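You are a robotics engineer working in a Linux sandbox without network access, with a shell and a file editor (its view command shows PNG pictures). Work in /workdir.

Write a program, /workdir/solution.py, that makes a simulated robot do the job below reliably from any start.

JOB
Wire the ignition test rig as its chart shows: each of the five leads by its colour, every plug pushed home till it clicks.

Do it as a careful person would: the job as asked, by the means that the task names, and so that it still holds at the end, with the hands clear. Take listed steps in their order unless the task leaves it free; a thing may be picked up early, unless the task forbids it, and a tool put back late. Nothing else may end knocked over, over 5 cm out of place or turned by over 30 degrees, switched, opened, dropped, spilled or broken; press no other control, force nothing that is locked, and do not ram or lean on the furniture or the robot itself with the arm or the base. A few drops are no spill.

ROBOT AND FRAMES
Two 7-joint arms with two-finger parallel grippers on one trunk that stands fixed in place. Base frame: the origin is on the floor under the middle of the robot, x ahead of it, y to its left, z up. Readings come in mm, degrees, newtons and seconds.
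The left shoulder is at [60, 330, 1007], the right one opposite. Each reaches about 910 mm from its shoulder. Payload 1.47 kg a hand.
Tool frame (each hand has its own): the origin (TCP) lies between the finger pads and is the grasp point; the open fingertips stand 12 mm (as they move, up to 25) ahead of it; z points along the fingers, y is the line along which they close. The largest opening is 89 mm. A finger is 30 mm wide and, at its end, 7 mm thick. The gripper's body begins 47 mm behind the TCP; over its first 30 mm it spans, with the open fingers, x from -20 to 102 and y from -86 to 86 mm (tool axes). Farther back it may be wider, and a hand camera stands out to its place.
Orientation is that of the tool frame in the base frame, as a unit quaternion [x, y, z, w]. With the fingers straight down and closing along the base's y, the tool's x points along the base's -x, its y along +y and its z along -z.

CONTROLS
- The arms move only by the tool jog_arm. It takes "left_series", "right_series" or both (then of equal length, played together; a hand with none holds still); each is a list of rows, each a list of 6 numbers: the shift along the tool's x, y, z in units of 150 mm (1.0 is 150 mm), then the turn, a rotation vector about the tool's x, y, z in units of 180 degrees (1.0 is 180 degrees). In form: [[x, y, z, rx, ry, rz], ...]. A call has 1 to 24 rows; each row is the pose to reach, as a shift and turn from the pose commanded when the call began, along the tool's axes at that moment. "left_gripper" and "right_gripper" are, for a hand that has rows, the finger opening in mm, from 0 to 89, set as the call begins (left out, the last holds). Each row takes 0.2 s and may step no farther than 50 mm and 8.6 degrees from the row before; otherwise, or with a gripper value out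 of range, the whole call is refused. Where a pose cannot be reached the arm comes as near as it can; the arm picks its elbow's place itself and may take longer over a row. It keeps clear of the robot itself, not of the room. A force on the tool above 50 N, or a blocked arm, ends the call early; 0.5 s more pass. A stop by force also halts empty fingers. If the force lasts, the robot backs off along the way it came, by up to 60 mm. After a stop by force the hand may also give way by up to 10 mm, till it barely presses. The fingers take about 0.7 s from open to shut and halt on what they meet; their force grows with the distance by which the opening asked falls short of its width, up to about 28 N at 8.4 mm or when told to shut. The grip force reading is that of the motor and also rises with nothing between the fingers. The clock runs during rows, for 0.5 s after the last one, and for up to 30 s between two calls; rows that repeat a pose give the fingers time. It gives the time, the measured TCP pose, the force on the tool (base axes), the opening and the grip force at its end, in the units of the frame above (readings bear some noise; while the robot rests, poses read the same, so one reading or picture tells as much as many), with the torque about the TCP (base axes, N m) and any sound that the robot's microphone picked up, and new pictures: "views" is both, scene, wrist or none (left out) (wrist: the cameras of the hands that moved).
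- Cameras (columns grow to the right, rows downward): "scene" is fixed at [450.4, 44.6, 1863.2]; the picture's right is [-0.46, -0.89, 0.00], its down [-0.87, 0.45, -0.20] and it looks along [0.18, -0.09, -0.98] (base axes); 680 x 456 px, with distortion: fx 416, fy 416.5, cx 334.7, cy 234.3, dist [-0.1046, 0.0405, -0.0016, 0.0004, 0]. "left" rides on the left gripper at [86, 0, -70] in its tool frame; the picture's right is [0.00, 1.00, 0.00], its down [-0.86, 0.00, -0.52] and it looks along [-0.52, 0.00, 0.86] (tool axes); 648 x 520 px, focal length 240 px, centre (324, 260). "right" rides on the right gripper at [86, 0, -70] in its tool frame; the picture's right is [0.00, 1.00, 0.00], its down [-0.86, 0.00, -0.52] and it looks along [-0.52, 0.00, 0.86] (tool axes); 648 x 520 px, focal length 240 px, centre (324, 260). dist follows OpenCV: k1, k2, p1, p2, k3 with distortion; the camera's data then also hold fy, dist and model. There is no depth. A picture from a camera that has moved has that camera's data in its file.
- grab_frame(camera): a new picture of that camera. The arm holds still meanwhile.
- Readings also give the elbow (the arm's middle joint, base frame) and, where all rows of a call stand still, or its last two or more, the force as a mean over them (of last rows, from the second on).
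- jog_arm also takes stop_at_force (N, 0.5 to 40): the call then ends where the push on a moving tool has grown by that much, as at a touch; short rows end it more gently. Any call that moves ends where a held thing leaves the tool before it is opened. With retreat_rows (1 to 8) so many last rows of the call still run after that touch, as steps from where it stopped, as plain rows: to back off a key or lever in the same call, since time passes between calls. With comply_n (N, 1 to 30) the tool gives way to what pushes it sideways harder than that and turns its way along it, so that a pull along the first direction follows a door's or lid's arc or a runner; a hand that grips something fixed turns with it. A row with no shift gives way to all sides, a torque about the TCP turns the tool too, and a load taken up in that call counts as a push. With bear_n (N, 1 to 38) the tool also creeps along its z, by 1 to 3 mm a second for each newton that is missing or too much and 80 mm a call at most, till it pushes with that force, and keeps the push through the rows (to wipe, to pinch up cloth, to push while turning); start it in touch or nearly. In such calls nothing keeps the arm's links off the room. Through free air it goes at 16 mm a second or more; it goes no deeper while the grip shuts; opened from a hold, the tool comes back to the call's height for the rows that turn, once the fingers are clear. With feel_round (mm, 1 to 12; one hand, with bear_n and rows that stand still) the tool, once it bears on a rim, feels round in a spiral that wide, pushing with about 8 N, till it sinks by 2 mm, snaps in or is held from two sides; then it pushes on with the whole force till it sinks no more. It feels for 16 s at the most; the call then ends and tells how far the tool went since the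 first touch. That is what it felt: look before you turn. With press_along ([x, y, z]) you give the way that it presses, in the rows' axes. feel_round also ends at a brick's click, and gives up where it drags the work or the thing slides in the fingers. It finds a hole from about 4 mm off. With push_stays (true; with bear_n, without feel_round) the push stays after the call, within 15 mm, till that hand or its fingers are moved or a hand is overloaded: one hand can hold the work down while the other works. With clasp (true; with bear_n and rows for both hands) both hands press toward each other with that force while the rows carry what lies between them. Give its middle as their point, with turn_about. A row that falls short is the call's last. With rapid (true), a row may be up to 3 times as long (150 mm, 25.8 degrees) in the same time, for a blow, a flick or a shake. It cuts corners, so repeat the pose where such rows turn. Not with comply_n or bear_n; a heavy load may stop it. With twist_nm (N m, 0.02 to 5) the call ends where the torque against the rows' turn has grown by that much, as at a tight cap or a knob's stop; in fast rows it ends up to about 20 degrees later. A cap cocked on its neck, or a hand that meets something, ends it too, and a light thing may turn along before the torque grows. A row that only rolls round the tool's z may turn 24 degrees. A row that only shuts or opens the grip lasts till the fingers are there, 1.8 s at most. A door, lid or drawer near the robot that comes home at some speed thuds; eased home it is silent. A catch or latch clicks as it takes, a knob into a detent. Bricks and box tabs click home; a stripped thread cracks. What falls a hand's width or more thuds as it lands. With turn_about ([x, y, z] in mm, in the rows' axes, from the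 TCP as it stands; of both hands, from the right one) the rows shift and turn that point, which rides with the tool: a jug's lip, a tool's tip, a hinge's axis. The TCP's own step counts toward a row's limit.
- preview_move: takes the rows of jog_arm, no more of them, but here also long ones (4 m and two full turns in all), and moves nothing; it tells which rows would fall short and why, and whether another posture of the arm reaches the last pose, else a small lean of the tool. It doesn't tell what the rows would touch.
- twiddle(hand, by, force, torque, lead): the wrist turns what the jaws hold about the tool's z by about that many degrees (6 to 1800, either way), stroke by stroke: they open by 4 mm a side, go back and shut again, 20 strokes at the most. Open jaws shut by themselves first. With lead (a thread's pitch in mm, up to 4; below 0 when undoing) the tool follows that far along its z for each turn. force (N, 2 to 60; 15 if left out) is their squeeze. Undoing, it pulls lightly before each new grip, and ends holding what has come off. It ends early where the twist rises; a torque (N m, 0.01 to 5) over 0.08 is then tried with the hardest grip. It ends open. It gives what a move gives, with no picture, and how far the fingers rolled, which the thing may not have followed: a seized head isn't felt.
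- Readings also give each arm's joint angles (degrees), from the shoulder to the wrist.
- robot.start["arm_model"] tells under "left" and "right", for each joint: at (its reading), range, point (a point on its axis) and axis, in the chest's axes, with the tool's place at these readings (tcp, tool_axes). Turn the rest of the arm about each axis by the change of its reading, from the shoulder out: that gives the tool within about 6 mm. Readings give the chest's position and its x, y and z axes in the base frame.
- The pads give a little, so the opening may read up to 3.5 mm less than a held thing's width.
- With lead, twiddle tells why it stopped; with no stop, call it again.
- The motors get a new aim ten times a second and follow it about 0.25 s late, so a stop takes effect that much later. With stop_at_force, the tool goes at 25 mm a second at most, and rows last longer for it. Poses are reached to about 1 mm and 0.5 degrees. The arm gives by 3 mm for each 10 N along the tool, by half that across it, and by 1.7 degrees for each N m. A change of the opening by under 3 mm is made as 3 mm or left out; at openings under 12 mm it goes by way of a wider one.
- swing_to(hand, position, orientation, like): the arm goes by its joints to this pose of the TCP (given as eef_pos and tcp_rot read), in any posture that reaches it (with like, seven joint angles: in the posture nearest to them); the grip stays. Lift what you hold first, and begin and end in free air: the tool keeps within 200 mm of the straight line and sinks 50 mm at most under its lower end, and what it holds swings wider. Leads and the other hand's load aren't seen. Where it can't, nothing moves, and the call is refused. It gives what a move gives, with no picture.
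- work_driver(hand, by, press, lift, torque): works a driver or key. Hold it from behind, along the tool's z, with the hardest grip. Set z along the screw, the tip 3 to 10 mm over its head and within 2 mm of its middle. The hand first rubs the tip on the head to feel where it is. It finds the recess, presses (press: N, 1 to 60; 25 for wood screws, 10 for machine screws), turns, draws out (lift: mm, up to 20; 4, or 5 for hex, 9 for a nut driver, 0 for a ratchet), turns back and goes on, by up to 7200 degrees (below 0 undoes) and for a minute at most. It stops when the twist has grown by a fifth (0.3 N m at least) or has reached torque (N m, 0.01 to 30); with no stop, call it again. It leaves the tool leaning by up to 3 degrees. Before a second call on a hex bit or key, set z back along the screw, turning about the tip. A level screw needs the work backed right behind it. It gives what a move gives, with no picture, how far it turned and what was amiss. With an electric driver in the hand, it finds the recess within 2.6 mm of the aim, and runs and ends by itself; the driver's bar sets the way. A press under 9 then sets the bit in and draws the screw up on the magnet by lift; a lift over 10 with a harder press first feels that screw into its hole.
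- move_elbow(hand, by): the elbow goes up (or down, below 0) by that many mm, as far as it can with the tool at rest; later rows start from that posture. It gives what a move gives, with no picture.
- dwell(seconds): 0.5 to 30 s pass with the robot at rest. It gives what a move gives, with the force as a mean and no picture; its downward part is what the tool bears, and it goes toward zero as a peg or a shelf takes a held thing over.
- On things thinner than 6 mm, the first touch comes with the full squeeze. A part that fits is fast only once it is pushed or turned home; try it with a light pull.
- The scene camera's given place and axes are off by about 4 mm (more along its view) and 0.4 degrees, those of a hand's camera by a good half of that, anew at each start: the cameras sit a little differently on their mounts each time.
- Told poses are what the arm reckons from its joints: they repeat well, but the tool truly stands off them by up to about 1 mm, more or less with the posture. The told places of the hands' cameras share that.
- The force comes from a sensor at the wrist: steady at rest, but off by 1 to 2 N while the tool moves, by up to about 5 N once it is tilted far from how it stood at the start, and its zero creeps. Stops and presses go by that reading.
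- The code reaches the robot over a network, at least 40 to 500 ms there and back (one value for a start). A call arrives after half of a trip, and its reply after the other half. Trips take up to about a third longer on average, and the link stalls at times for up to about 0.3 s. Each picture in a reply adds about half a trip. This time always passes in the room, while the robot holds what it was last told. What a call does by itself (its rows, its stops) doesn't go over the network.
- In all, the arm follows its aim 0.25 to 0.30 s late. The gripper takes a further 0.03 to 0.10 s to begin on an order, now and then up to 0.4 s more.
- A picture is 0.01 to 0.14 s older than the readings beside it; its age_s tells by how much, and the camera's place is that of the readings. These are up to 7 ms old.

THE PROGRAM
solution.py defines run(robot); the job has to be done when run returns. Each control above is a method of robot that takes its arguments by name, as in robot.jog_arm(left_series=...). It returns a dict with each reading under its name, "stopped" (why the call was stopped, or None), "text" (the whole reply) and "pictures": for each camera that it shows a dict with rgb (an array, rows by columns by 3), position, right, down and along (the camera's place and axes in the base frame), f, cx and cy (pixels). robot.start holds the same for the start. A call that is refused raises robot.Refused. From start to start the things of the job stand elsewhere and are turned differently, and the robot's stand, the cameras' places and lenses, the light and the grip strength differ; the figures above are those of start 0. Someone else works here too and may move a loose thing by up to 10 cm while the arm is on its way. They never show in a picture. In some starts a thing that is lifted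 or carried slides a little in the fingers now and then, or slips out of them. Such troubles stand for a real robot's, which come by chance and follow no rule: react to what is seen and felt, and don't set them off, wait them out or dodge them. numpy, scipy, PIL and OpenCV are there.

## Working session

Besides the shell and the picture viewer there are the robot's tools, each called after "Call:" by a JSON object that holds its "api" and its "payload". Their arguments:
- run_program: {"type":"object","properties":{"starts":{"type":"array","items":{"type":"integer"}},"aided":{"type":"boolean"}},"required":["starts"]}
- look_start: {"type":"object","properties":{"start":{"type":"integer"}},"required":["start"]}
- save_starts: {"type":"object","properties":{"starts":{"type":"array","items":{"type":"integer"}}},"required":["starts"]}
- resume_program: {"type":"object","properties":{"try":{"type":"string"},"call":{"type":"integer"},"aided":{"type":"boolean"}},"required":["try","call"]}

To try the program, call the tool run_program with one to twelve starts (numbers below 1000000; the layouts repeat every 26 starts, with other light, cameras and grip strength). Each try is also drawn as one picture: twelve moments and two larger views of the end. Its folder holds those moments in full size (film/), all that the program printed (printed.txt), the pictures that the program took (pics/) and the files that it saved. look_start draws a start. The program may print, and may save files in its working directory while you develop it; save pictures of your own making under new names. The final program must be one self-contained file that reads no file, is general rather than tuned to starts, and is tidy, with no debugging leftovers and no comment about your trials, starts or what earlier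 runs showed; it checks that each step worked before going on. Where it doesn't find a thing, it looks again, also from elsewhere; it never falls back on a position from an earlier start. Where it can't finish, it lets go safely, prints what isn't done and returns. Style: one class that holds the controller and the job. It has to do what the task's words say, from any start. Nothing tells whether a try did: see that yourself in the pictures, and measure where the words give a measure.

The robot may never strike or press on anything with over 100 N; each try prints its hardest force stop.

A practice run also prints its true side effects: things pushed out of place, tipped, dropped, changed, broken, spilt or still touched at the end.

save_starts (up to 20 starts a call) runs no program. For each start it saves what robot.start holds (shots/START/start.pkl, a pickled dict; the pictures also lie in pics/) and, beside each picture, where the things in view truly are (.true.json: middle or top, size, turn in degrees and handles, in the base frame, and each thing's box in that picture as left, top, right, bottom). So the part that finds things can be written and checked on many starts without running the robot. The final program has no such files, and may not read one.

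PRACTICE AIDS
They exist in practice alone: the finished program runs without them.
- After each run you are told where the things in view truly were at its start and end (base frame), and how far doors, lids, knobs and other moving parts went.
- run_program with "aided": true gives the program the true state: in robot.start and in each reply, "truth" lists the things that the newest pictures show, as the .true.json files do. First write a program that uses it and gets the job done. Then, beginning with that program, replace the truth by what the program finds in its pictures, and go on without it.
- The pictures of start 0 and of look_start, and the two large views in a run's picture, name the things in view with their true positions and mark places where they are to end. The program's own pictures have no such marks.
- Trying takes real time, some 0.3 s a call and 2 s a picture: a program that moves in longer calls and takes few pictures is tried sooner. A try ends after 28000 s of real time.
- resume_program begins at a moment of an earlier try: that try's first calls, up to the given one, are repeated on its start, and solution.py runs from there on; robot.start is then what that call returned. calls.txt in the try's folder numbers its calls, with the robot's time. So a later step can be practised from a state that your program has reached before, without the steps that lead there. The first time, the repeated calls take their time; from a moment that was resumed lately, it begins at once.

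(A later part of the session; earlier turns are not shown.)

View /workdir/runs/038_start183/film.png

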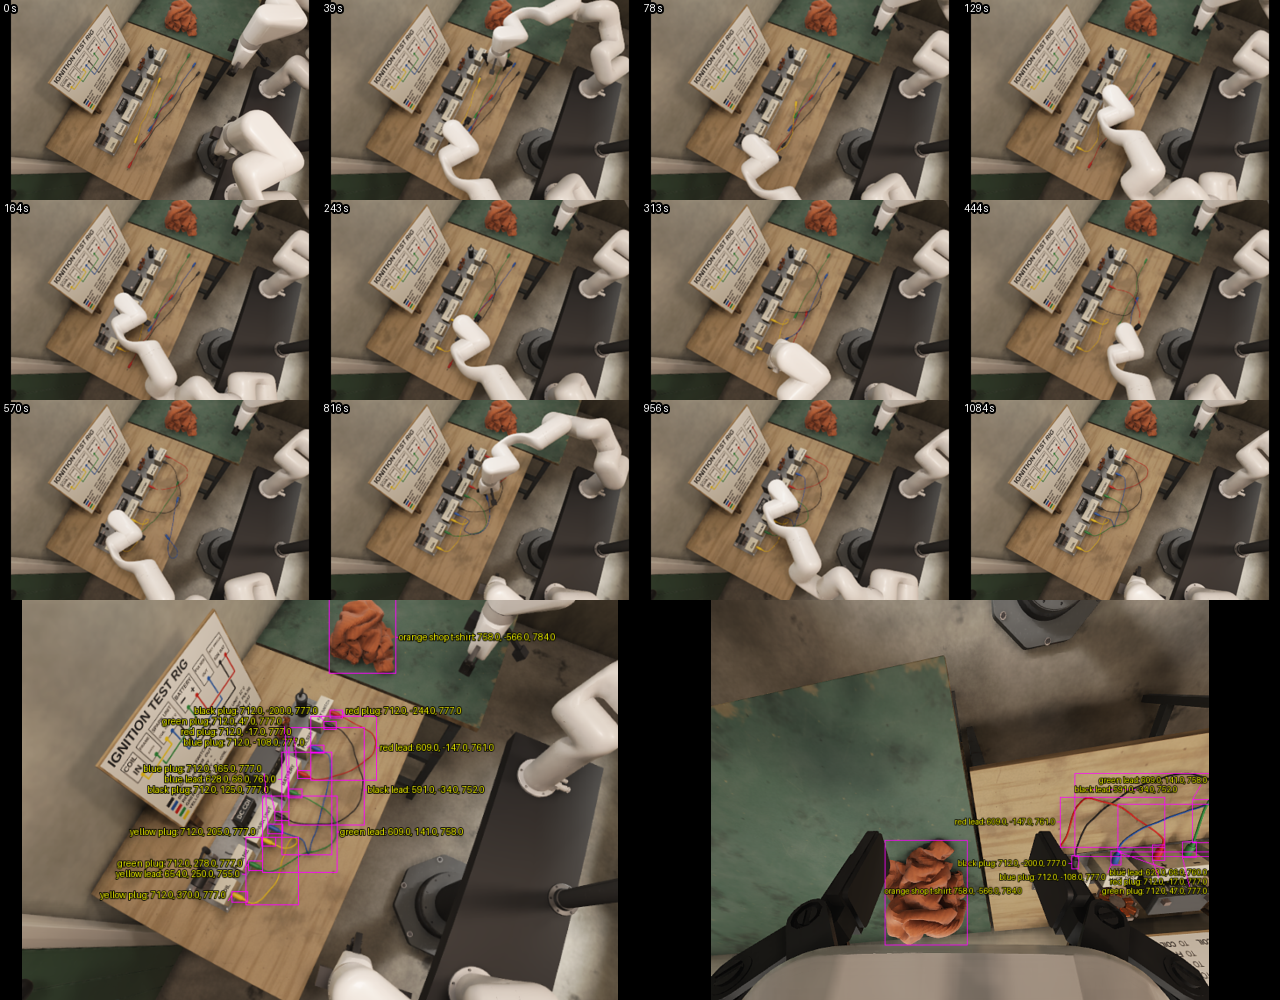

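View /workdir/runs/038_start187/film.png

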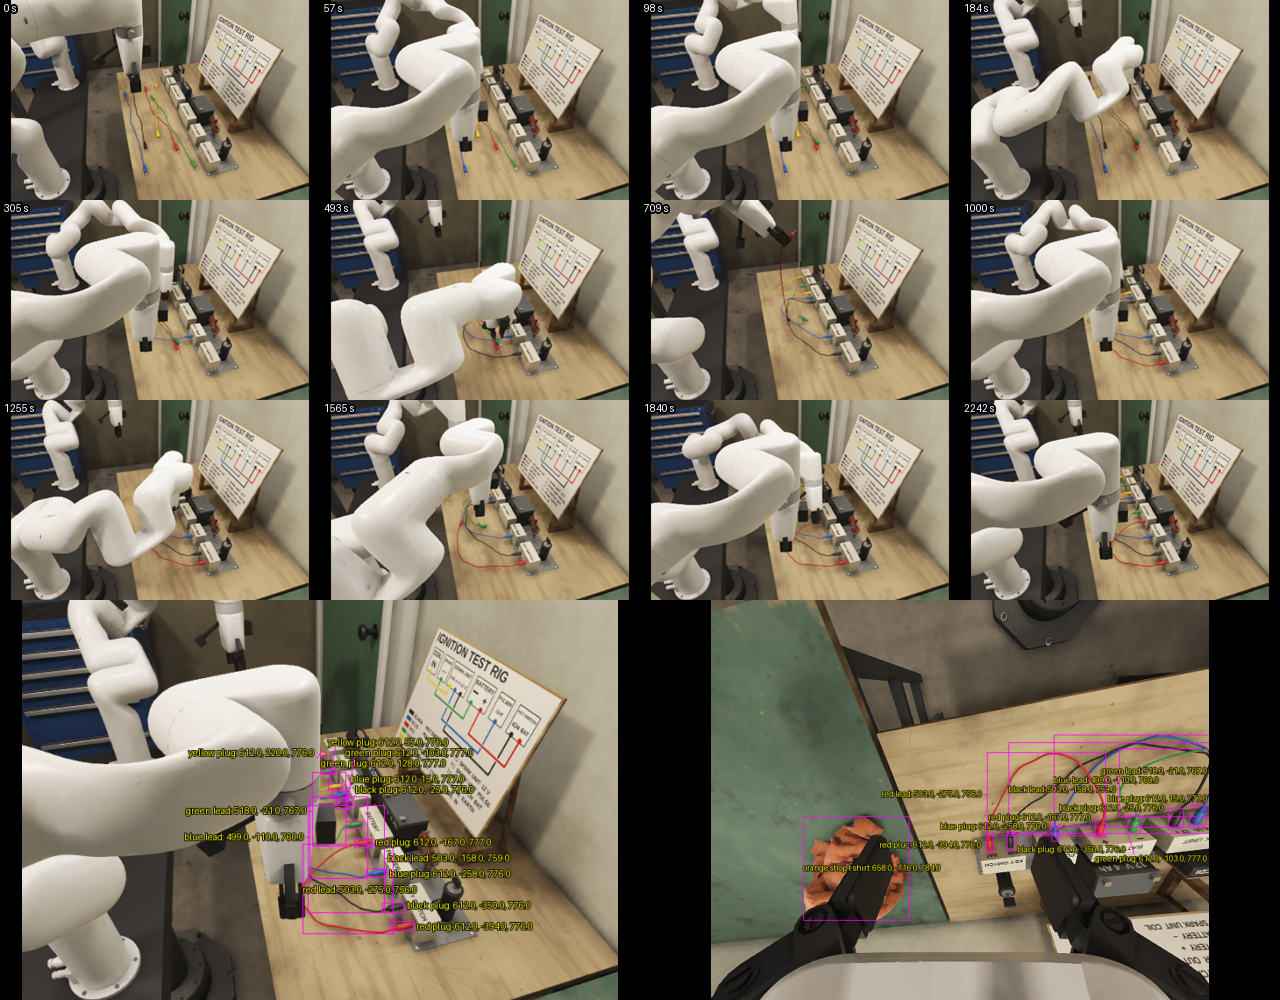

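```bash
cd /workdir && python3 - <<'E'
calls=[l.split() for l in open('runs/038_start183/calls.txt')]
prev=0;out=[]
for c in calls:
    t=float(c[1]); out.append(f"{c[0]}{c[3][0].upper() if c[3]!='jog_arm' else ':'}{t-prev:.1f}"); prev=t
print(' '.join(out))
E
sed -n 1,140p src/$(ls src | head -1) | head -5; ls src; cat mk.sh; cat mkres.py
```

```text
1S3.8 2S3.7 3:2.1 4G0.1 5G0.2 6:2.7 7G0.1 8G0.3 9:2.8 10:3.4 11:1.6 12:3.3 13:3.3 14:1.6 15:2.3 16G0.1 17G0.2 18:1.6 19G0.1 20G0.2 21:2.7 22G0.1 23G0.2 24:2.3 25G0.1 26G0.2 27:3.1 28G0.1 29G0.1 30:5.4 31G0.1 32G0.2 33:4.1 34G0.1 35G0.2 36:5.5 37G0.1 38:1.6 39:2.8 40:1.2 41:1.5 42:12.7 43G0.1 44:1.3 45:1.3 46:2.9 47:3.0 48:1.5 49:3.6 50:1.8 51:6.1 52:2.9 53G0.1 54G0.2 55:7.3 56:4.2 57G0.1 58:1.7 59:2.9 60:1.3 61:1.4 62:7.8 63:5.3 64:4.5 65G0.2 66:1.3 67:1.3 68:2.0 69:1.7 70G0.1 71:1.3 72:1.2 73:2.1 74:5.3 75:2.0 76:4.8 77:1.4 78:3.7 79:1.8 80:5.8 81:2.7 82G0.1 83G0.3 84:5.5 85G0.2 86:1.6 87:2.8 88:1.3 89:1.4 90:11.6 91:1.5 92G0.1 93:1.4 94:1.2 95:2.3 96:1.6 97G0.1 98:1.3 99:1.3 100:2.0 101:3.4 102:2.5 103:1.5 104:3.6 105:1.8 106:5.9 107:2.3 108G0.1 109G0.6 110:5.4 111G0.1 112:1.6 113:2.5 114:1.3 115:1.4 116:12.5 117G0.1 118:1.3 119:1.3 120:2.9 121:3.1 122:1.5 123:3.4 124:1.9 125:6.2 126:2.6 127G0.1 128G0.3 129:4.8 130G0.1 131:1.6 132:3.2 133:1.2 134:1.7 135:13.6 136:20.8 137:19.9 138:4.5 139G0.1 140:1.3 141:1.3 142:3.0 143:3.0 144:1.5 145:3.7 146:2.0 147:7.3 148:2.8 149S2.2 150:1.9 151G0.1 152G0.2 153:5.0 154G0.1 155:1.6 156:2.7 157:1.2 158:1.5 159:4.6 160:6.5 161:2.5 162:1.5 163:4.9 164:1.8 165:5.4 166:3.3 167G0.1 168G0.2 169:4.6 170G0.1 171:1.6 172:1.6 173:1.9 174:1.2 175:1.5 176:4.4 177:12.6 178:2.5 179:1.4 180:4.7 181:1.7 182:6.5 183:2.7 184G0.1 185G0.2 186:3.7 187G0.1 188:1.6 189:2.9 190:1.2 191:1.5 192:19.0 193G0.1 194:1.3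 195:1.3 196:2.8 197:3.0 198:1.5 199:3.6 200:1.9 201:6.1 202:2.2 203G0.1 204G0.3 205:4.7 206G0.3 207:1.6 208:2.7 209:1.3 210:1.5 211:13.9 212G0.1 213:1.4 214:1.2 215:2.8 216:3.2 217:1.4 218:3.7 219:1.8 220:5.8 221:2.7 222G0.1 223G0.3 224:3.7 225:2.5 226:1.4 227:3.1 228:21.1 229:21.0 230:18.7 231G0.1 232:1.3 233:1.3 234:3.2 235:3.0 236:1.5 237:3.6 238:1.9 239:5.7 240:2.9 241G0.1 242G0.3 243:1.9 244G0.1 245G0.4 246:2.2 247G0.1 248G0.2 249:3.5 250G0.1 251:1.6 252:2.6 253:1.3 254:1.5 255:13.3 256G0.1 257:1.3 258:1.3 259:3.0 260:3.1 261:1.5 262:3.6 263:2.1 264:6.7 265:2.6 266G0.1 267G0.2 268:3.2 269G0.1 270:1.6 271:2.5 272:1.2 273:1.5 274:13.0 275G0.1 276:1.3 277:1.3 278:3.1 279:3.2 280:1.4 281:3.5 282:2.0 283:5.9 284:2.9 285G0.1 286G0.3 287:3.7 288G0.1 289:1.6 290:2.4 291:1.3 292:2.5 293:1.5 294:4.5 295:1.9 296:5.6 297:3.1 298G0.1 299G0.2 300:2.8 301G0.1 302:1.6 303:3.0 304:1.2 305:1.7 306:12.9 307G0.1 308:1.3 309:1.3 310:2.7 311:3.0 312:1.5 313:3.7 314:1.8 315:5.8 316:2.4 317G0.1 318G0.3 319:1.9 320G0.1 321G0.4 322:3.5 323:2.5 324:1.8 325:2.1 326:1.5 327:3.7 328:1.8 329:6.1 330:1.9 331:2.4 332:1.5 333:2.0 334:1.5 335:3.6 336:1.9 337:5.7 338:2.0 339:2.3 340:1.7 341:2.0 342:1.5 343:3.6 344:1.9 345:5.7 346:2.1 347:2.5 348:1.4 349:2.1 350:1.4 351:3.7 352:1.8 353:5.9 354:2.0 355:2.3 356:1.5 357:2.0 358:1.5 359:3.6 360:1.9 361:6.1 362:2.0 363:2.5 364:1.4 365:2.3 366:1.4 367:3.7 368:1.6 369:6.7 370:3.6 371:2.3 372:1.4 373:2.1 374:1.5 375:3.6 376:1.9 377:5.9 378:1.9 379:2.3 380:1.4 381:2.1 382:1.5 383:3.7 384:1.8 385:5.7 386:2.1 387:2.2 388:1.7 389:2.1 390:1.5 391:3.6 392:1.6 393:5.8 394:2.1 395:2.5 396:1.9 397:2.0 398:1.4 399:3.6 400:1.9 401:6.0 402:2.5 403G0.1 404G0.3 405:1.9 406G0.1 407G0.4 408:3.6
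"""Wire the ignition test rig as its chart shows.

Lengths are in mm, angles in degrees, forces in newtons. Once the rig is found, all places are
in its frame: x is 0 at the socket face and grows into the rig, y is 0 at the middle of the
socket row and grows to the left, z is 0 on the bench. A pose is (x, y, z, yaw, pitch, roll).
a_head.py
b_geom.py
c_job.py
z_dev.py
#!/bin/sh
cd /workdir
if [ "$1" = final ]; then cat src/a_head.py src/b_geom.py src/c_job.py > solution.py; else cat src/a_head.py src/b_geom.py src/c_job.py src/z_dev.py > solution.py; fi
python3 -c "import ast,sys;ast.parse(open('solution.py').read())" && python3 -m pyflakes solution.py 2>/dev/null | head; wc -l solution.py
"""mkres.py run call [codefile]: dev build that restores the controller's state at that call."""
import sys,re,os,numpy as np
run,call=sys.argv[1],int(sys.argv[2]); code=open(sys.argv[3]).read() if len(sys.argv)>3 else 'w.wire()\nw.move({hand: [w.parked(hand)] for hand in SIDES})'
txt=open(f'/workdir/runs/{run}/log.txt').read(); cal=txt.split('< calibrate')[1].split('\n>')[0].split('\n<')[0]
f=np.array(re.search(r'array\(\[(.*?)\]',cal,re.S)[1].replace('\n','').split(','),float)
org={h:[float(v) for v in re.search(h+r"': array\(\[(.*?)\]",cal)[1].split(',')] for h in('left','right')}
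seated=[]; yaw={'l':0,'r':0}; sock=None
for l in txt.split('\n'):
    m=re.search(r'#(\d+) ',l)
    if m and int(m[1])>call: break
    for h,p in re.findall(r' ([lr]) \[(.*?)\] F',l): yaw[h]=float(p.split()[3])
    if '= seated' in l: seated=eval(re.search(r'\[.*?\]',l)[0])
    if '> carry_out' in l: sock=int(re.search(r'socket=(\d+)',l)[1])
    if '< push_home True' in l: seated=seated+[sock]
os.system('/workdir/mk.sh >/dev/null')
open('/workdir/solution.py','a').write(f'''
def run(robot):
    global _LOG
    _LOG = open('log.txt', 'w'); r = _Robot(robot); w = RigWirer(r); r.w = w
    w.origin = {{h: np.array(v) for h, v in {org}.items()}}; w.rig_yaw = {float(cal.split()[-1])}
    w.mount = dict(left=np.array({f[7:13].tolist()}), right=np.array({f[16:22].tolist()}))
    w.wrist_yaw = dict(left={yaw['l']}, right={yaw['r']}); w.seated = set({seated})
    w.chart = tuple("yellow green yellow blue black green red blue black red".split())
    try:
'''+''.join('        '+l+'\n' for l in code.split('\n'))+'''    except Exception: _log(traceback.format_exc()); print(traceback.format_exc()[-600:])
    print('seated', len(w.seated))
''')
print(seated,yaw)
```

```bash
cd /workdir && sed -n 1,420p solution.py
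```

```text
"""Wire the ignition test rig as its chart shows.

Lengths are in mm, angles in degrees, forces in newtons. Once the rig is found, all places are
in its frame: x is 0 at the socket face and grows into the rig, y is 0 at the middle of the
socket row and grows to the left, z is 0 on the bench. A pose is (x, y, z, yaw, pitch, roll).
"""
from collections import Counter
from itertools import combinations, product
from types import SimpleNamespace

import cv2
import numpy as np
from scipy import ndimage, optimize
from scipy.spatial.transform import Rotation

# The robot.
SIDES = {"left": 1, "right": -1}
SHOULDER = np.array([60.0, 330.0, 1007.0])
ARM_SPAN, WRIST_BACK, WRIST_OFFSET = 648.8, 247.0, 76.0
WRIST_MIDDLE, WRIST_SWING = 148.0, 170.0
ELBOW_OUT = [-63.0, 54.0, 105.0, 117.0, -52.0, 88.0, -122.0]
POSTURE_DRIFT = 24.0
FINGER_TIP = 25.2
FINGER_HALF_WIDTH, FINGER_THICKNESS = 15.0, 7.5
# A finger and its links, from the tip upward: (how far out from the pad, tool z).
FINGER_OUTLINE = [(7.5, 25.2), (10.5, 13), (14.5, 13), (15.5, -10), (17.5, -20), (39.5, -35),
                  (48.5, -45), (53.5, -47)]
HAND_BODY = np.array([[-20, -50, -50], [102, 50, -50]], float)
# A hand's camera in the tool: its place, and its picture's right, down and line of sight.
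CAMERA_PLACE = np.array([86.0, 0.0, -70.5])
CAMERA_AXES = np.array([[0, 1, 0], [-0.856, 0, -0.517], [-0.517, 0, 0.856]])

# The rig: its sockets from left to right, and boxes (lowest and highest corner) round its parts.
SOCKET_Y = np.array([307.0, 215.0, 142.0, 102.0, 62.0, -16.0, -80.0, -171.0, -263.0, -307.0])
SOCKET_Z = 36.9
RIG_BOXES = np.array([[[-9, -347, 0], [150, 359, 4]],
                      [[0, -331, 0], [55, 344, 68]],
                      [[50, -347, 0], [320, 359, 135]]], float)
# The bench top in front of the rig and beside it (lowest and highest x and y).
BENCH = np.array([[-268.0, -470.0], [120.0, 480.0]])

# A plug, along its axis from the middle of the barrel toward the pin.
PLUG_RADIUS = 6.5
BARREL_END, PIN_TIP, SLEEVE_END = 15.0, 29.0, -25.0
PUSH = 23.0
# How much longer a lead is, from plug to plug, than its sockets lie apart.
LEAD_SLACK = 223.0
# The barrel's upper front edge and the sleeve's end as a camera sees them: (along, above).
PLUG_MARKS = np.array([[14.5, 6.1], [-26.4, 0.0]])

# Places to grip a plug at: (how far along it, cost). From the first two it can be pushed home.
GRIPS = [(-6.0, 0.0), (-13.0, 1.5), (4.0, 6.0), (13.0, 6.0), (21.0, 6.5), (-21.0, 6.5)]
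USUAL_HOLD, REAR_HOLD = (np.array([along, 0.0, FINGER_TIP - PLUG_RADIUS]) for along, _ in GRIPS[:2])
# Ways to stand over a lying plug: (lean about its axis, finger opening, cost).
STANCES = [(0, 24, 0.0), (0, 19, 0.7), (5, 19, 1.5), (-5, 19, 1.5), (10, 19, 3.0), (-10, 19, 3.0),
           (14, 18, 7.0), (-14, 18, 7.0)]
# A plug is carried along the rig so far from it and so high.
CARRY_X, CARRY_Z = -115.0, 76.0
# Heights at which a hand is above the sockets, and above the reach of a lead that is plugged in.
LOW_Z, CLEAR_Z = 115.0, 220.0
# Poses of the left hand from which the bench is searched; the right hand mirrors them.
STATIONS = [(-150, 190, 240, 5, 0, 0), (-190, 260, 200, 5, 0, 0), (-110, 130, 200, 5, 0, 0)]
# How many tries at a plug the whole job may take.
MOST_TRIES = 70

# The leads' hues against the bench, as log(red / green) and log(yellow / blue).
HUES = {"red": (1.05, 0.42), "yellow": (0.02, 0.8), "green": (-0.72, 0.02), "blue": (-0.5, -1.0)}
COLOURS = [*HUES, "black"]
# How much red, green and blue the chart's inks take from its paper.
INKS = {"red": (0.1, 0.8, 0.8), "yellow": (0.0, 0.1, 0.75), "green": (0.75, 0.3, 0.7),
        "blue": (0.75, 0.55, 0.05), "black": (0.8, 0.8, 0.8)}


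def turned(yaw, pitch=0.0, roll=0.0):
    """Tool axes: fingers down and camera toward the robot at zero; roll is about the yaw line."""
    turn = Rotation.from_euler("ZXY", [yaw, roll, -pitch], degrees=True)
    return turn.as_matrix() @ np.diag([-1.0, 1.0, -1.0])


def heading(yaw, pitch=0.0):
    yaw, pitch = np.radians(yaw), np.radians(pitch)
    return np.array([np.cos(yaw) * np.cos(pitch), np.sin(yaw) * np.cos(pitch), np.sin(pitch)])


def corners(box):
    return np.array(list(product(*np.transpose(box))), float)


def wrap(angle):
    return (angle + 180.0) % 360.0 - 180.0


def distance(first, second):
    """How far two places lie apart, seen from above."""
    return float(np.hypot(first[0] - second[0], first[1] - second[1]))


def mirrored(pose):
    """That pose for the left hand and its mirror image for the right one."""
    return {hand: [np.multiply(pose, (1, side, 1, side, 1, side))] for hand, side in SIDES.items()}


def holding(held, middle, yaw, roll=0.0, pitch=0.0):
    """The pose that puts a plug's middle, which lies at `held` in the tool, at that place."""
    return np.array([*(middle - turned(yaw, pitch, roll) @ held), yaw, pitch, roll])


def advanced(pose, by):
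    """The pose moved along its fingers."""
    return pose + np.pad(turned(*pose[3:])[:, 2] * by, (0, 3))


def placed(points, pose):
    """Where points of the tool are at that pose."""
    return pose[:3] + points @ turned(*pose[3:]).T


def in_steps(pose, path, step):
    """The poses along a path, no farther apart than the robot takes them."""
    poses = []
    for goal in map(np.array, path):
        change = goal - pose
        turn = np.abs(change[3:]) @ (1.0, 1.5, 1.5)
        count = max(int(np.ceil(max(np.linalg.norm(change[:3]) / step, turn / 8.3) - 1e-6)), 1)
        poses += [pose + change * k / count for k in range(1, count + 1)]
        pose = goal
    return poses


def as_row(start, pose):
    back = turned(*start[3:]).T
    turn = Rotation.from_matrix(back @ turned(*pose[3:])).as_rotvec() / np.pi
    return [*(back @ (pose[:3] - start[:3]) / 150.0).tolist(), *turn.tolist()]


def finger_points(opening, side):
    """Points on one finger's outer edges, in the tool's frame."""
    out, z = np.vstack([np.linspace(a, b, 4) for a, b in zip(FINGER_OUTLINE, FINGER_OUTLINE[1:])]).T
    out, z = np.append(0.0, out), np.append(FINGER_TIP, z)
    return np.vstack([np.column_stack([np.full_like(z, x), side * (opening / 2 + out), z])
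                      for x in (-FINGER_HALF_WIDTH, 0.0, FINGER_HALF_WIDTH)])


def hand_points(opening):
    return np.vstack([finger_points(opening, 1), finger_points(opening, -1), corners(HAND_BODY)])


def seat(socket):
    """The middle of a plug that is home in that socket."""
    return np.array([-BARREL_END, SOCKET_Y[socket], SOCKET_Z])


def seated_box(socket):
    """The box round a plug that sits in that socket."""
    y, reach = SOCKET_Y[socket], PLUG_RADIUS + 0.5
    return np.array([[SLEEVE_END - BARREL_END - 5, y - reach, SOCKET_Z - reach],
                     [0, y + reach, SOCKET_Z + reach]])


def bench_spots():
    """Places at which a plug may be laid down."""
    return np.array([[x, y, PLUG_RADIUS] for x in np.arange(BENCH[0, 0] + 45, -85, 15.0)
                     for y in np.arange(BENCH[0, 1] + 60, BENCH[1, 1] - 60, 15.0)])


def room(points, boxes):
    """The least distance from any of the points to any of the boxes."""
    outside = np.maximum(boxes[:, None, 0] - points, points - boxes[:, None, 1])
    return float(np.linalg.norm(np.maximum(outside, 0), axis=-1).min())


def dragged(plug, anchor, length):
    """How a plug comes to lie when its lead, so long, is drawn to that place; None if it stays."""
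    away = (plug.middle - anchor) * (1, 1, 0)
    pull = np.linalg.norm(away) - length
    if pull < 20:
        return None
    return SimpleNamespace(middle=plug.middle - away * pull / (pull + length),
                           yaw=np.degrees(np.arctan2(away[1], away[0])))


def ramp(value, low, high):
    return np.clip((value - low) / (high - low), 0.0, 1.0)


def project(view, points):
    local = (points - view.position) @ view.axes.T
    return local[..., :2] / np.maximum(local[..., 2:], 1e-3) * view.f + view.centre


def rays(view, pixels):
    flat = (pixels - view.centre) / view.f
    return np.concatenate([flat, np.ones_like(flat[..., :1])], axis=-1) @ view.axes


def on_level(view, pixels, height):
    """The points at that height which these pixels show."""
    ray = rays(view, np.asarray(pixels, float))
    return view.position + ray * (height - view.position[2]) / ray[..., 2:]


def sample(view, image, points):
    """The image's values at a grid of points."""
    pixels = project(view, points).astype(np.float32)
    return cv2.remap(image, pixels[..., 0], pixels[..., 1], cv2.INTER_LINEAR)


def grid(first, second):
    return np.meshgrid(first, second, indexing="ij")


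def find_dots(rgb):
    """Pixel places of the small dark spots that stand alone on a lighter ground."""
    grey = rgb.astype(np.float32).mean(axis=2)
    strength = np.zeros_like(grey)
    for sigma in (1.0, 1.5, 2.2, 3.2):
        smooth = cv2.GaussianBlur(np.log(grey + 8), (0, 0), sigma)
        xx, yy = cv2.Sobel(smooth, -1, 2, 0, ksize=1), cv2.Sobel(smooth, -1, 0, 2, ksize=1)
        xy = cv2.Sobel(smooth, -1, 1, 1, ksize=3) / 4
        strength = np.maximum(strength, ((xx + yy) / 2 - np.hypot((xx - yy) / 2, xy)) * sigma ** 2)
    peaks = (strength == ndimage.maximum_filter(strength, 7)) & (strength > 0.03)
    dots = []
    for row, column in np.argwhere(peaks[7:-7, 7:-7]):
        patch = grey[row:row + 15, column:column + 15]
        ground = np.median(patch)
        depth = np.maximum(0.7 * ground + 0.3 * patch[6:9, 6:9].min() - patch, 0)
        labels = ndimage.label(depth > 0)[0]
        spot = labels == labels[7, 7]
        if labels[7, 7] and ground > 45 and spot.sum() == spot[1:-1, 1:-1].sum():
            down, across = ndimage.center_of_mass(depth * spot)
            dots.append((column + across, row + down))
    return np.array(dots).reshape(-1, 2)


def match_socket_row(view, dots):
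    """The level row of sockets that explains most dots: (count, x, y, z, yaw)."""
    if len(dots) < 2:
        return (0,)
    empty = np.ones(view.rgb.shape[:2], np.uint8)
    empty[dots[:, 1].round().astype(int), dots[:, 0].round().astype(int)] = 0
    near = ramp(cv2.distanceTransform(empty, cv2.DIST_L2, 5), 3.5, 1.0).astype(np.float32)
    ray = rays(view, dots)
    ray = ray[ray[:, 2] < -0.1]
    ray = ray[np.argsort(ray[:, 1] / ray[:, 2])] if len(ray) else ray
    ray = ray / -ray[:, 2:]
    first, second = np.triu_indices(len(ray), 1)
    span = ray[first] - ray[second]
    keep = np.abs(span[:, 0]) < span[:, 1]
    first, span = first[keep], span[keep]
    length = np.linalg.norm(span, axis=1, keepdims=True)
    best = (0,)
    for left, right in combinations(SOCKET_Y, 2):
        drop = (left - right) / length
        keep = (drop[:, 0] > 40) & (np.linalg.norm(ray[first] * drop, axis=1) < 1000)
        if left - right < 150 or not keep.any():
            continue
        along = (span / length)[keep]
        middle = view.position + (ray[first] * drop)[keep] - left * along
        counts = sample(view, near, middle[:, None] + SOCKET_Y[:, None] * along[:, None]).sum(axis=1)
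        k = counts.argmax()
        best = max(best, (counts[k], *middle[k], np.degrees(np.arctan2(-along[k, 0], along[k, 1]))))
    return best


def remounted(view, mount):
    """The view with its camera shifted and turned a little, in its own axes."""
    axes = Rotation.from_rotvec(np.radians(mount[3:])).as_matrix() @ view.axes
    return SimpleNamespace(**{**vars(view), "position": view.position + mount[:3] @ view.axes, "axes": axes})


def read_terminals(rgb):
    """The colours of the chart's ten terminals, which it draws spaced like the sockets."""
    picture = cv2.blur(rgb, (1, 3)).astype(np.float32) + 6
    ink = 1 - picture / cv2.morphologyEx(picture, cv2.MORPH_CLOSE, np.ones((1, 11)))
    stroke = cv2.dilate(ink.max(axis=2), np.ones((1, 3)))
    rows = []
    for scale in np.arange(0.2, 0.7, 0.004):
        offsets = np.round((SOCKET_Y - SOCKET_Y[-1]) * scale).astype(int)
        width = stroke.shape[1] - offsets[0]
        weakest = np.min([stroke[:, offset:offset + width] for offset in offsets], axis=0)
        rows += [(weakest[row, column], row, column + offsets)
                 for row, column in enumerate(weakest.argmax(axis=1)) if weakest[row, column] > 0.2]
    inks = np.array([INKS[colour] for colour in COLOURS])
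    inks /= np.linalg.norm(inks, axis=1, keepdims=True)
    readings = Counter()
    for _, row, columns in rows:
        tones = [ink[row, max(column - 2, 0):column + 3].sum(axis=0) for column in columns]
        colours = tuple(COLOURS[k] for k in np.argmax(tones @ inks.T, axis=1))
        if all(colours.count(colour) == 2 for colour in COLOURS):
            readings[colours] += 1
    return readings


def top_view(view, area, cell, height=3.0):
    """The picture as seen straight down from the same place, to scale at that height."""
    x, y = grid(np.arange(*area[:, 0], cell), np.arange(*area[:, 1], cell))
    points = np.dstack([x, y, np.full_like(x, height)])
    return SimpleNamespace(
        position=view.position, axes=np.array([[0.0, 1, 0], [1, 0, 0], [0, 0, -1]]),
        f=(view.position[2] - height) / cell, cell=cell, points=points,
        centre=(view.position[:2] - points[0, 0, :2])[::-1] / cell,
        rgb=sample(view, view.rgb, points),
        seen=sample(view, np.ones(view.rgb.shape[:2], np.float32), points) > 0.999)


def hide(top, points):
    """Mark what lies behind the convex body with these corners as not seen."""
    outline = cv2.convexHull(np.clip(project(top, points), -2e4, 2e4).round().astype(np.int32))
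    top.seen &= cv2.fillConvexPoly(np.zeros(top.seen.shape, np.uint8), outline, 1) == 0


def separate_colours(top):
    """Add to a top view how much each pixel shows of each lead's colour, from 0 to 1."""
    red, green, blue = np.log(top.rgb.astype(np.float32) + 6).transpose(2, 0, 1)
    redness, yellowness = red - green, (red + green) / 2 - blue
    if top.seen.any():
        redness -= np.median(redness[top.seen])
        yellowness -= np.median(yellowness[top.seen])
    nearest = ndimage.distance_transform_edt(~top.seen, return_distances=False, return_indices=True)
    ground = cv2.medianBlur(top.rgb[..., 0][tuple(nearest)], int(22 / top.cell) * 2 + 1)
    dark = np.log(ground.astype(np.float32) + 6) - red
    strength = np.hypot(redness, yellowness)
    maps = {"black": ramp(dark - 2 * yellowness, 0.65, 1.15) * ramp(strength, 0.65, 0.5)}
    for colour, (a, b) in HUES.items():
        share = (redness * a + yellowness * b - 1.2 * np.abs(redness * b - yellowness * a)) / (a * a + b * b)
        maps[colour] = ramp(share - 0.6 * dark * (colour == "yellow"), 0.22, 0.62)
    # A blue lead's edges look black, and a black barrel has a bright streak along it.
    maps["black"] *= ramp(cv2.dilate(maps["blue"], np.ones((5, 5))), 0.8, 0.4)
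    streak = cv2.getStructuringElement(cv2.MORPH_ELLIPSE, (int(4 / top.cell) * 2 + 1,) * 2)
    maps["black"] = cv2.morphologyEx(maps["black"], cv2.MORPH_CLOSE, streak)
    top.maps = {colour: (part * top.seen).astype(np.float32) for colour, part in maps.items()}


def plug_plane(view, middle, axis, along, across):
    """Points in the plane through a plug's axis that faces the camera, and how far a disc of
    unit radius on that axis reaches along it in that plane."""
    sight = (middle - view.position) / np.linalg.norm(middle - view.position)
    sideways = np.cross(axis, sight)
    sine = max(np.linalg.norm(sideways), 0.3)
    points = middle + along[..., None] * axis + across[..., None] * sideways / sine
    return points, abs(axis @ sight) / sine


def plug_match(top, colour, middle, axis):
    """How well the colour fills a plug's outline and leaves its surround bare (1 at best)."""
    along, across = grid(np.arange(-27, 26.5, 1.0), np.arange(-10.5, 11, 1.0))
    points, slant = plug_plane(top, middle, axis, along, across)
    end = BARREL_END + slant * np.sqrt(np.maximum(PLUG_RADIUS ** 2 - across ** 2, 0))
    barrel = ramp(np.abs(across), PLUG_RADIUS + 0.5, PLUG_RADIUS - 0.5) * ramp(end - np.abs(along), -0.5, 0.5)
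    sleeve = ramp(np.abs(across), 3.7, 2.7) * (along < 0)
    inside = np.maximum(barrel, sleeve)
    return float((sample(top, top.maps[colour], points) * (2 * inside - 1)).sum() / inside.sum())


def climb(score, start, steps, rounds):
    """Raise a score by trying each value up and down, with ever shorter steps."""
    best, steps = np.array(start, float), np.diag(np.array(steps, float))
    top = score(best)
    for _ in range(rounds):
        for _ in range(6):
            before = top
            for step in (*steps, *-steps):
                value = score(best + step)
                if value > top:
                    best, top = best + step, value
            if top == before:
                break
        steps = steps / 2
    return best, top


def fit_lying_plug(top, colour, x, y):
    """The plug of that colour which lies on the bench about there."""
    def score(place):
        return plug_match(top, colour, np.array([*place[:2], PLUG_RADIUS]), heading(place[2]))

    yaw = max(range(0, 180, 20), key=lambda angle: score((x, y, angle)))
    fits = [climb(score, (x, y, angle), (2.4, 2.4, 8), 2) for angle in (yaw, yaw - 180)]
    place, quality = climb(score, max(fits, key=lambda fit: fit[1])[0], (0.6, 0.6, 2), 2)
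    return SimpleNamespace(colour=colour, middle=np.array([*place[:2], PLUG_RADIUS]), yaw=place[2],
                           quality=quality, top=top)


def find_lying_plugs(top, colour):
    """All likely plugs of one colour in a top view."""
    bulk = cv2.GaussianBlur(top.maps[colour], (0, 0), 5 / top.cell)
    peaks = np.argwhere((bulk == ndimage.maximum_filter(bulk, int(20 / top.cell))) & (bulk > 0.45))
    peaks = sorted(map(tuple, peaks), key=lambda peak: -bulk[peak])[:4]
    plugs = [fit_lying_plug(top, colour, *on_level(top, peak[::-1], PLUG_RADIUS)[:2]) for peak in peaks]
    return [plug for plug in plugs if plug.quality > 0.4]


def find_stretches(top, colour):
    """Places where a lead runs straight for a finger's width, each given as a plug lying either way."""
    yaws = range(0, 180, 15)
    lines = np.linspace(-FINGER_HALF_WIDTH, FINGER_HALF_WIDTH, 11)[:, None, None] * [heading(yaw) for yaw in yaws]
    for point in top.points[::3, ::3][top.maps[colour][::3, ::3] > 0.7]:
        fits = sample(top, top.maps[colour], point + lines).mean(axis=0)
        for turn in (0, 180) if fits.max() > 0.7 else ():
            yield SimpleNamespace(colour=colour, middle=np.array([*point[:2], PLUG_RADIUS]),
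                                  yaw=yaws[fits.argmax()] - turn, top=top)


def clutter(plug, grip):
    """How much lead lies under one finger, between the fingers and under the other one, in
    square mm, when a plug is gripped so far along it."""
    along, across = grid(grip + np.arange(-FINGER_HALF_WIDTH - 1, FINGER_HALF_WIDTH + 3), np.arange(-19.5, 20))
    points = plug.middle + along[..., None] * heading(plug.yaw) + across[..., None] * heading(plug.yaw + 90)
    leads = [sample(plug.top, part, points) * ((name != plug.colour) | (np.abs(across) > 9))
             for name, part in plug.top.maps.items()]
    return [float(part.sum()) for part in np.split(ramp(np.max(leads, axis=0), 0.2, 0.7), (11, 29), axis=1)]


def crowding(tops, colour, spots):
    """How thickly leads of other colours lie round each of those spots."""
    crowds = []
    for top in tops:
        others = ramp(np.max([part for name, part in top.maps.items() if name != colour], axis=0), 0.2, 0.7)
        crowds.append(sample(top, cv2.GaussianBlur(others, (0, 0), 22 / top.cell), spots[None])[0])
    return np.max(crowds, axis=0)
```

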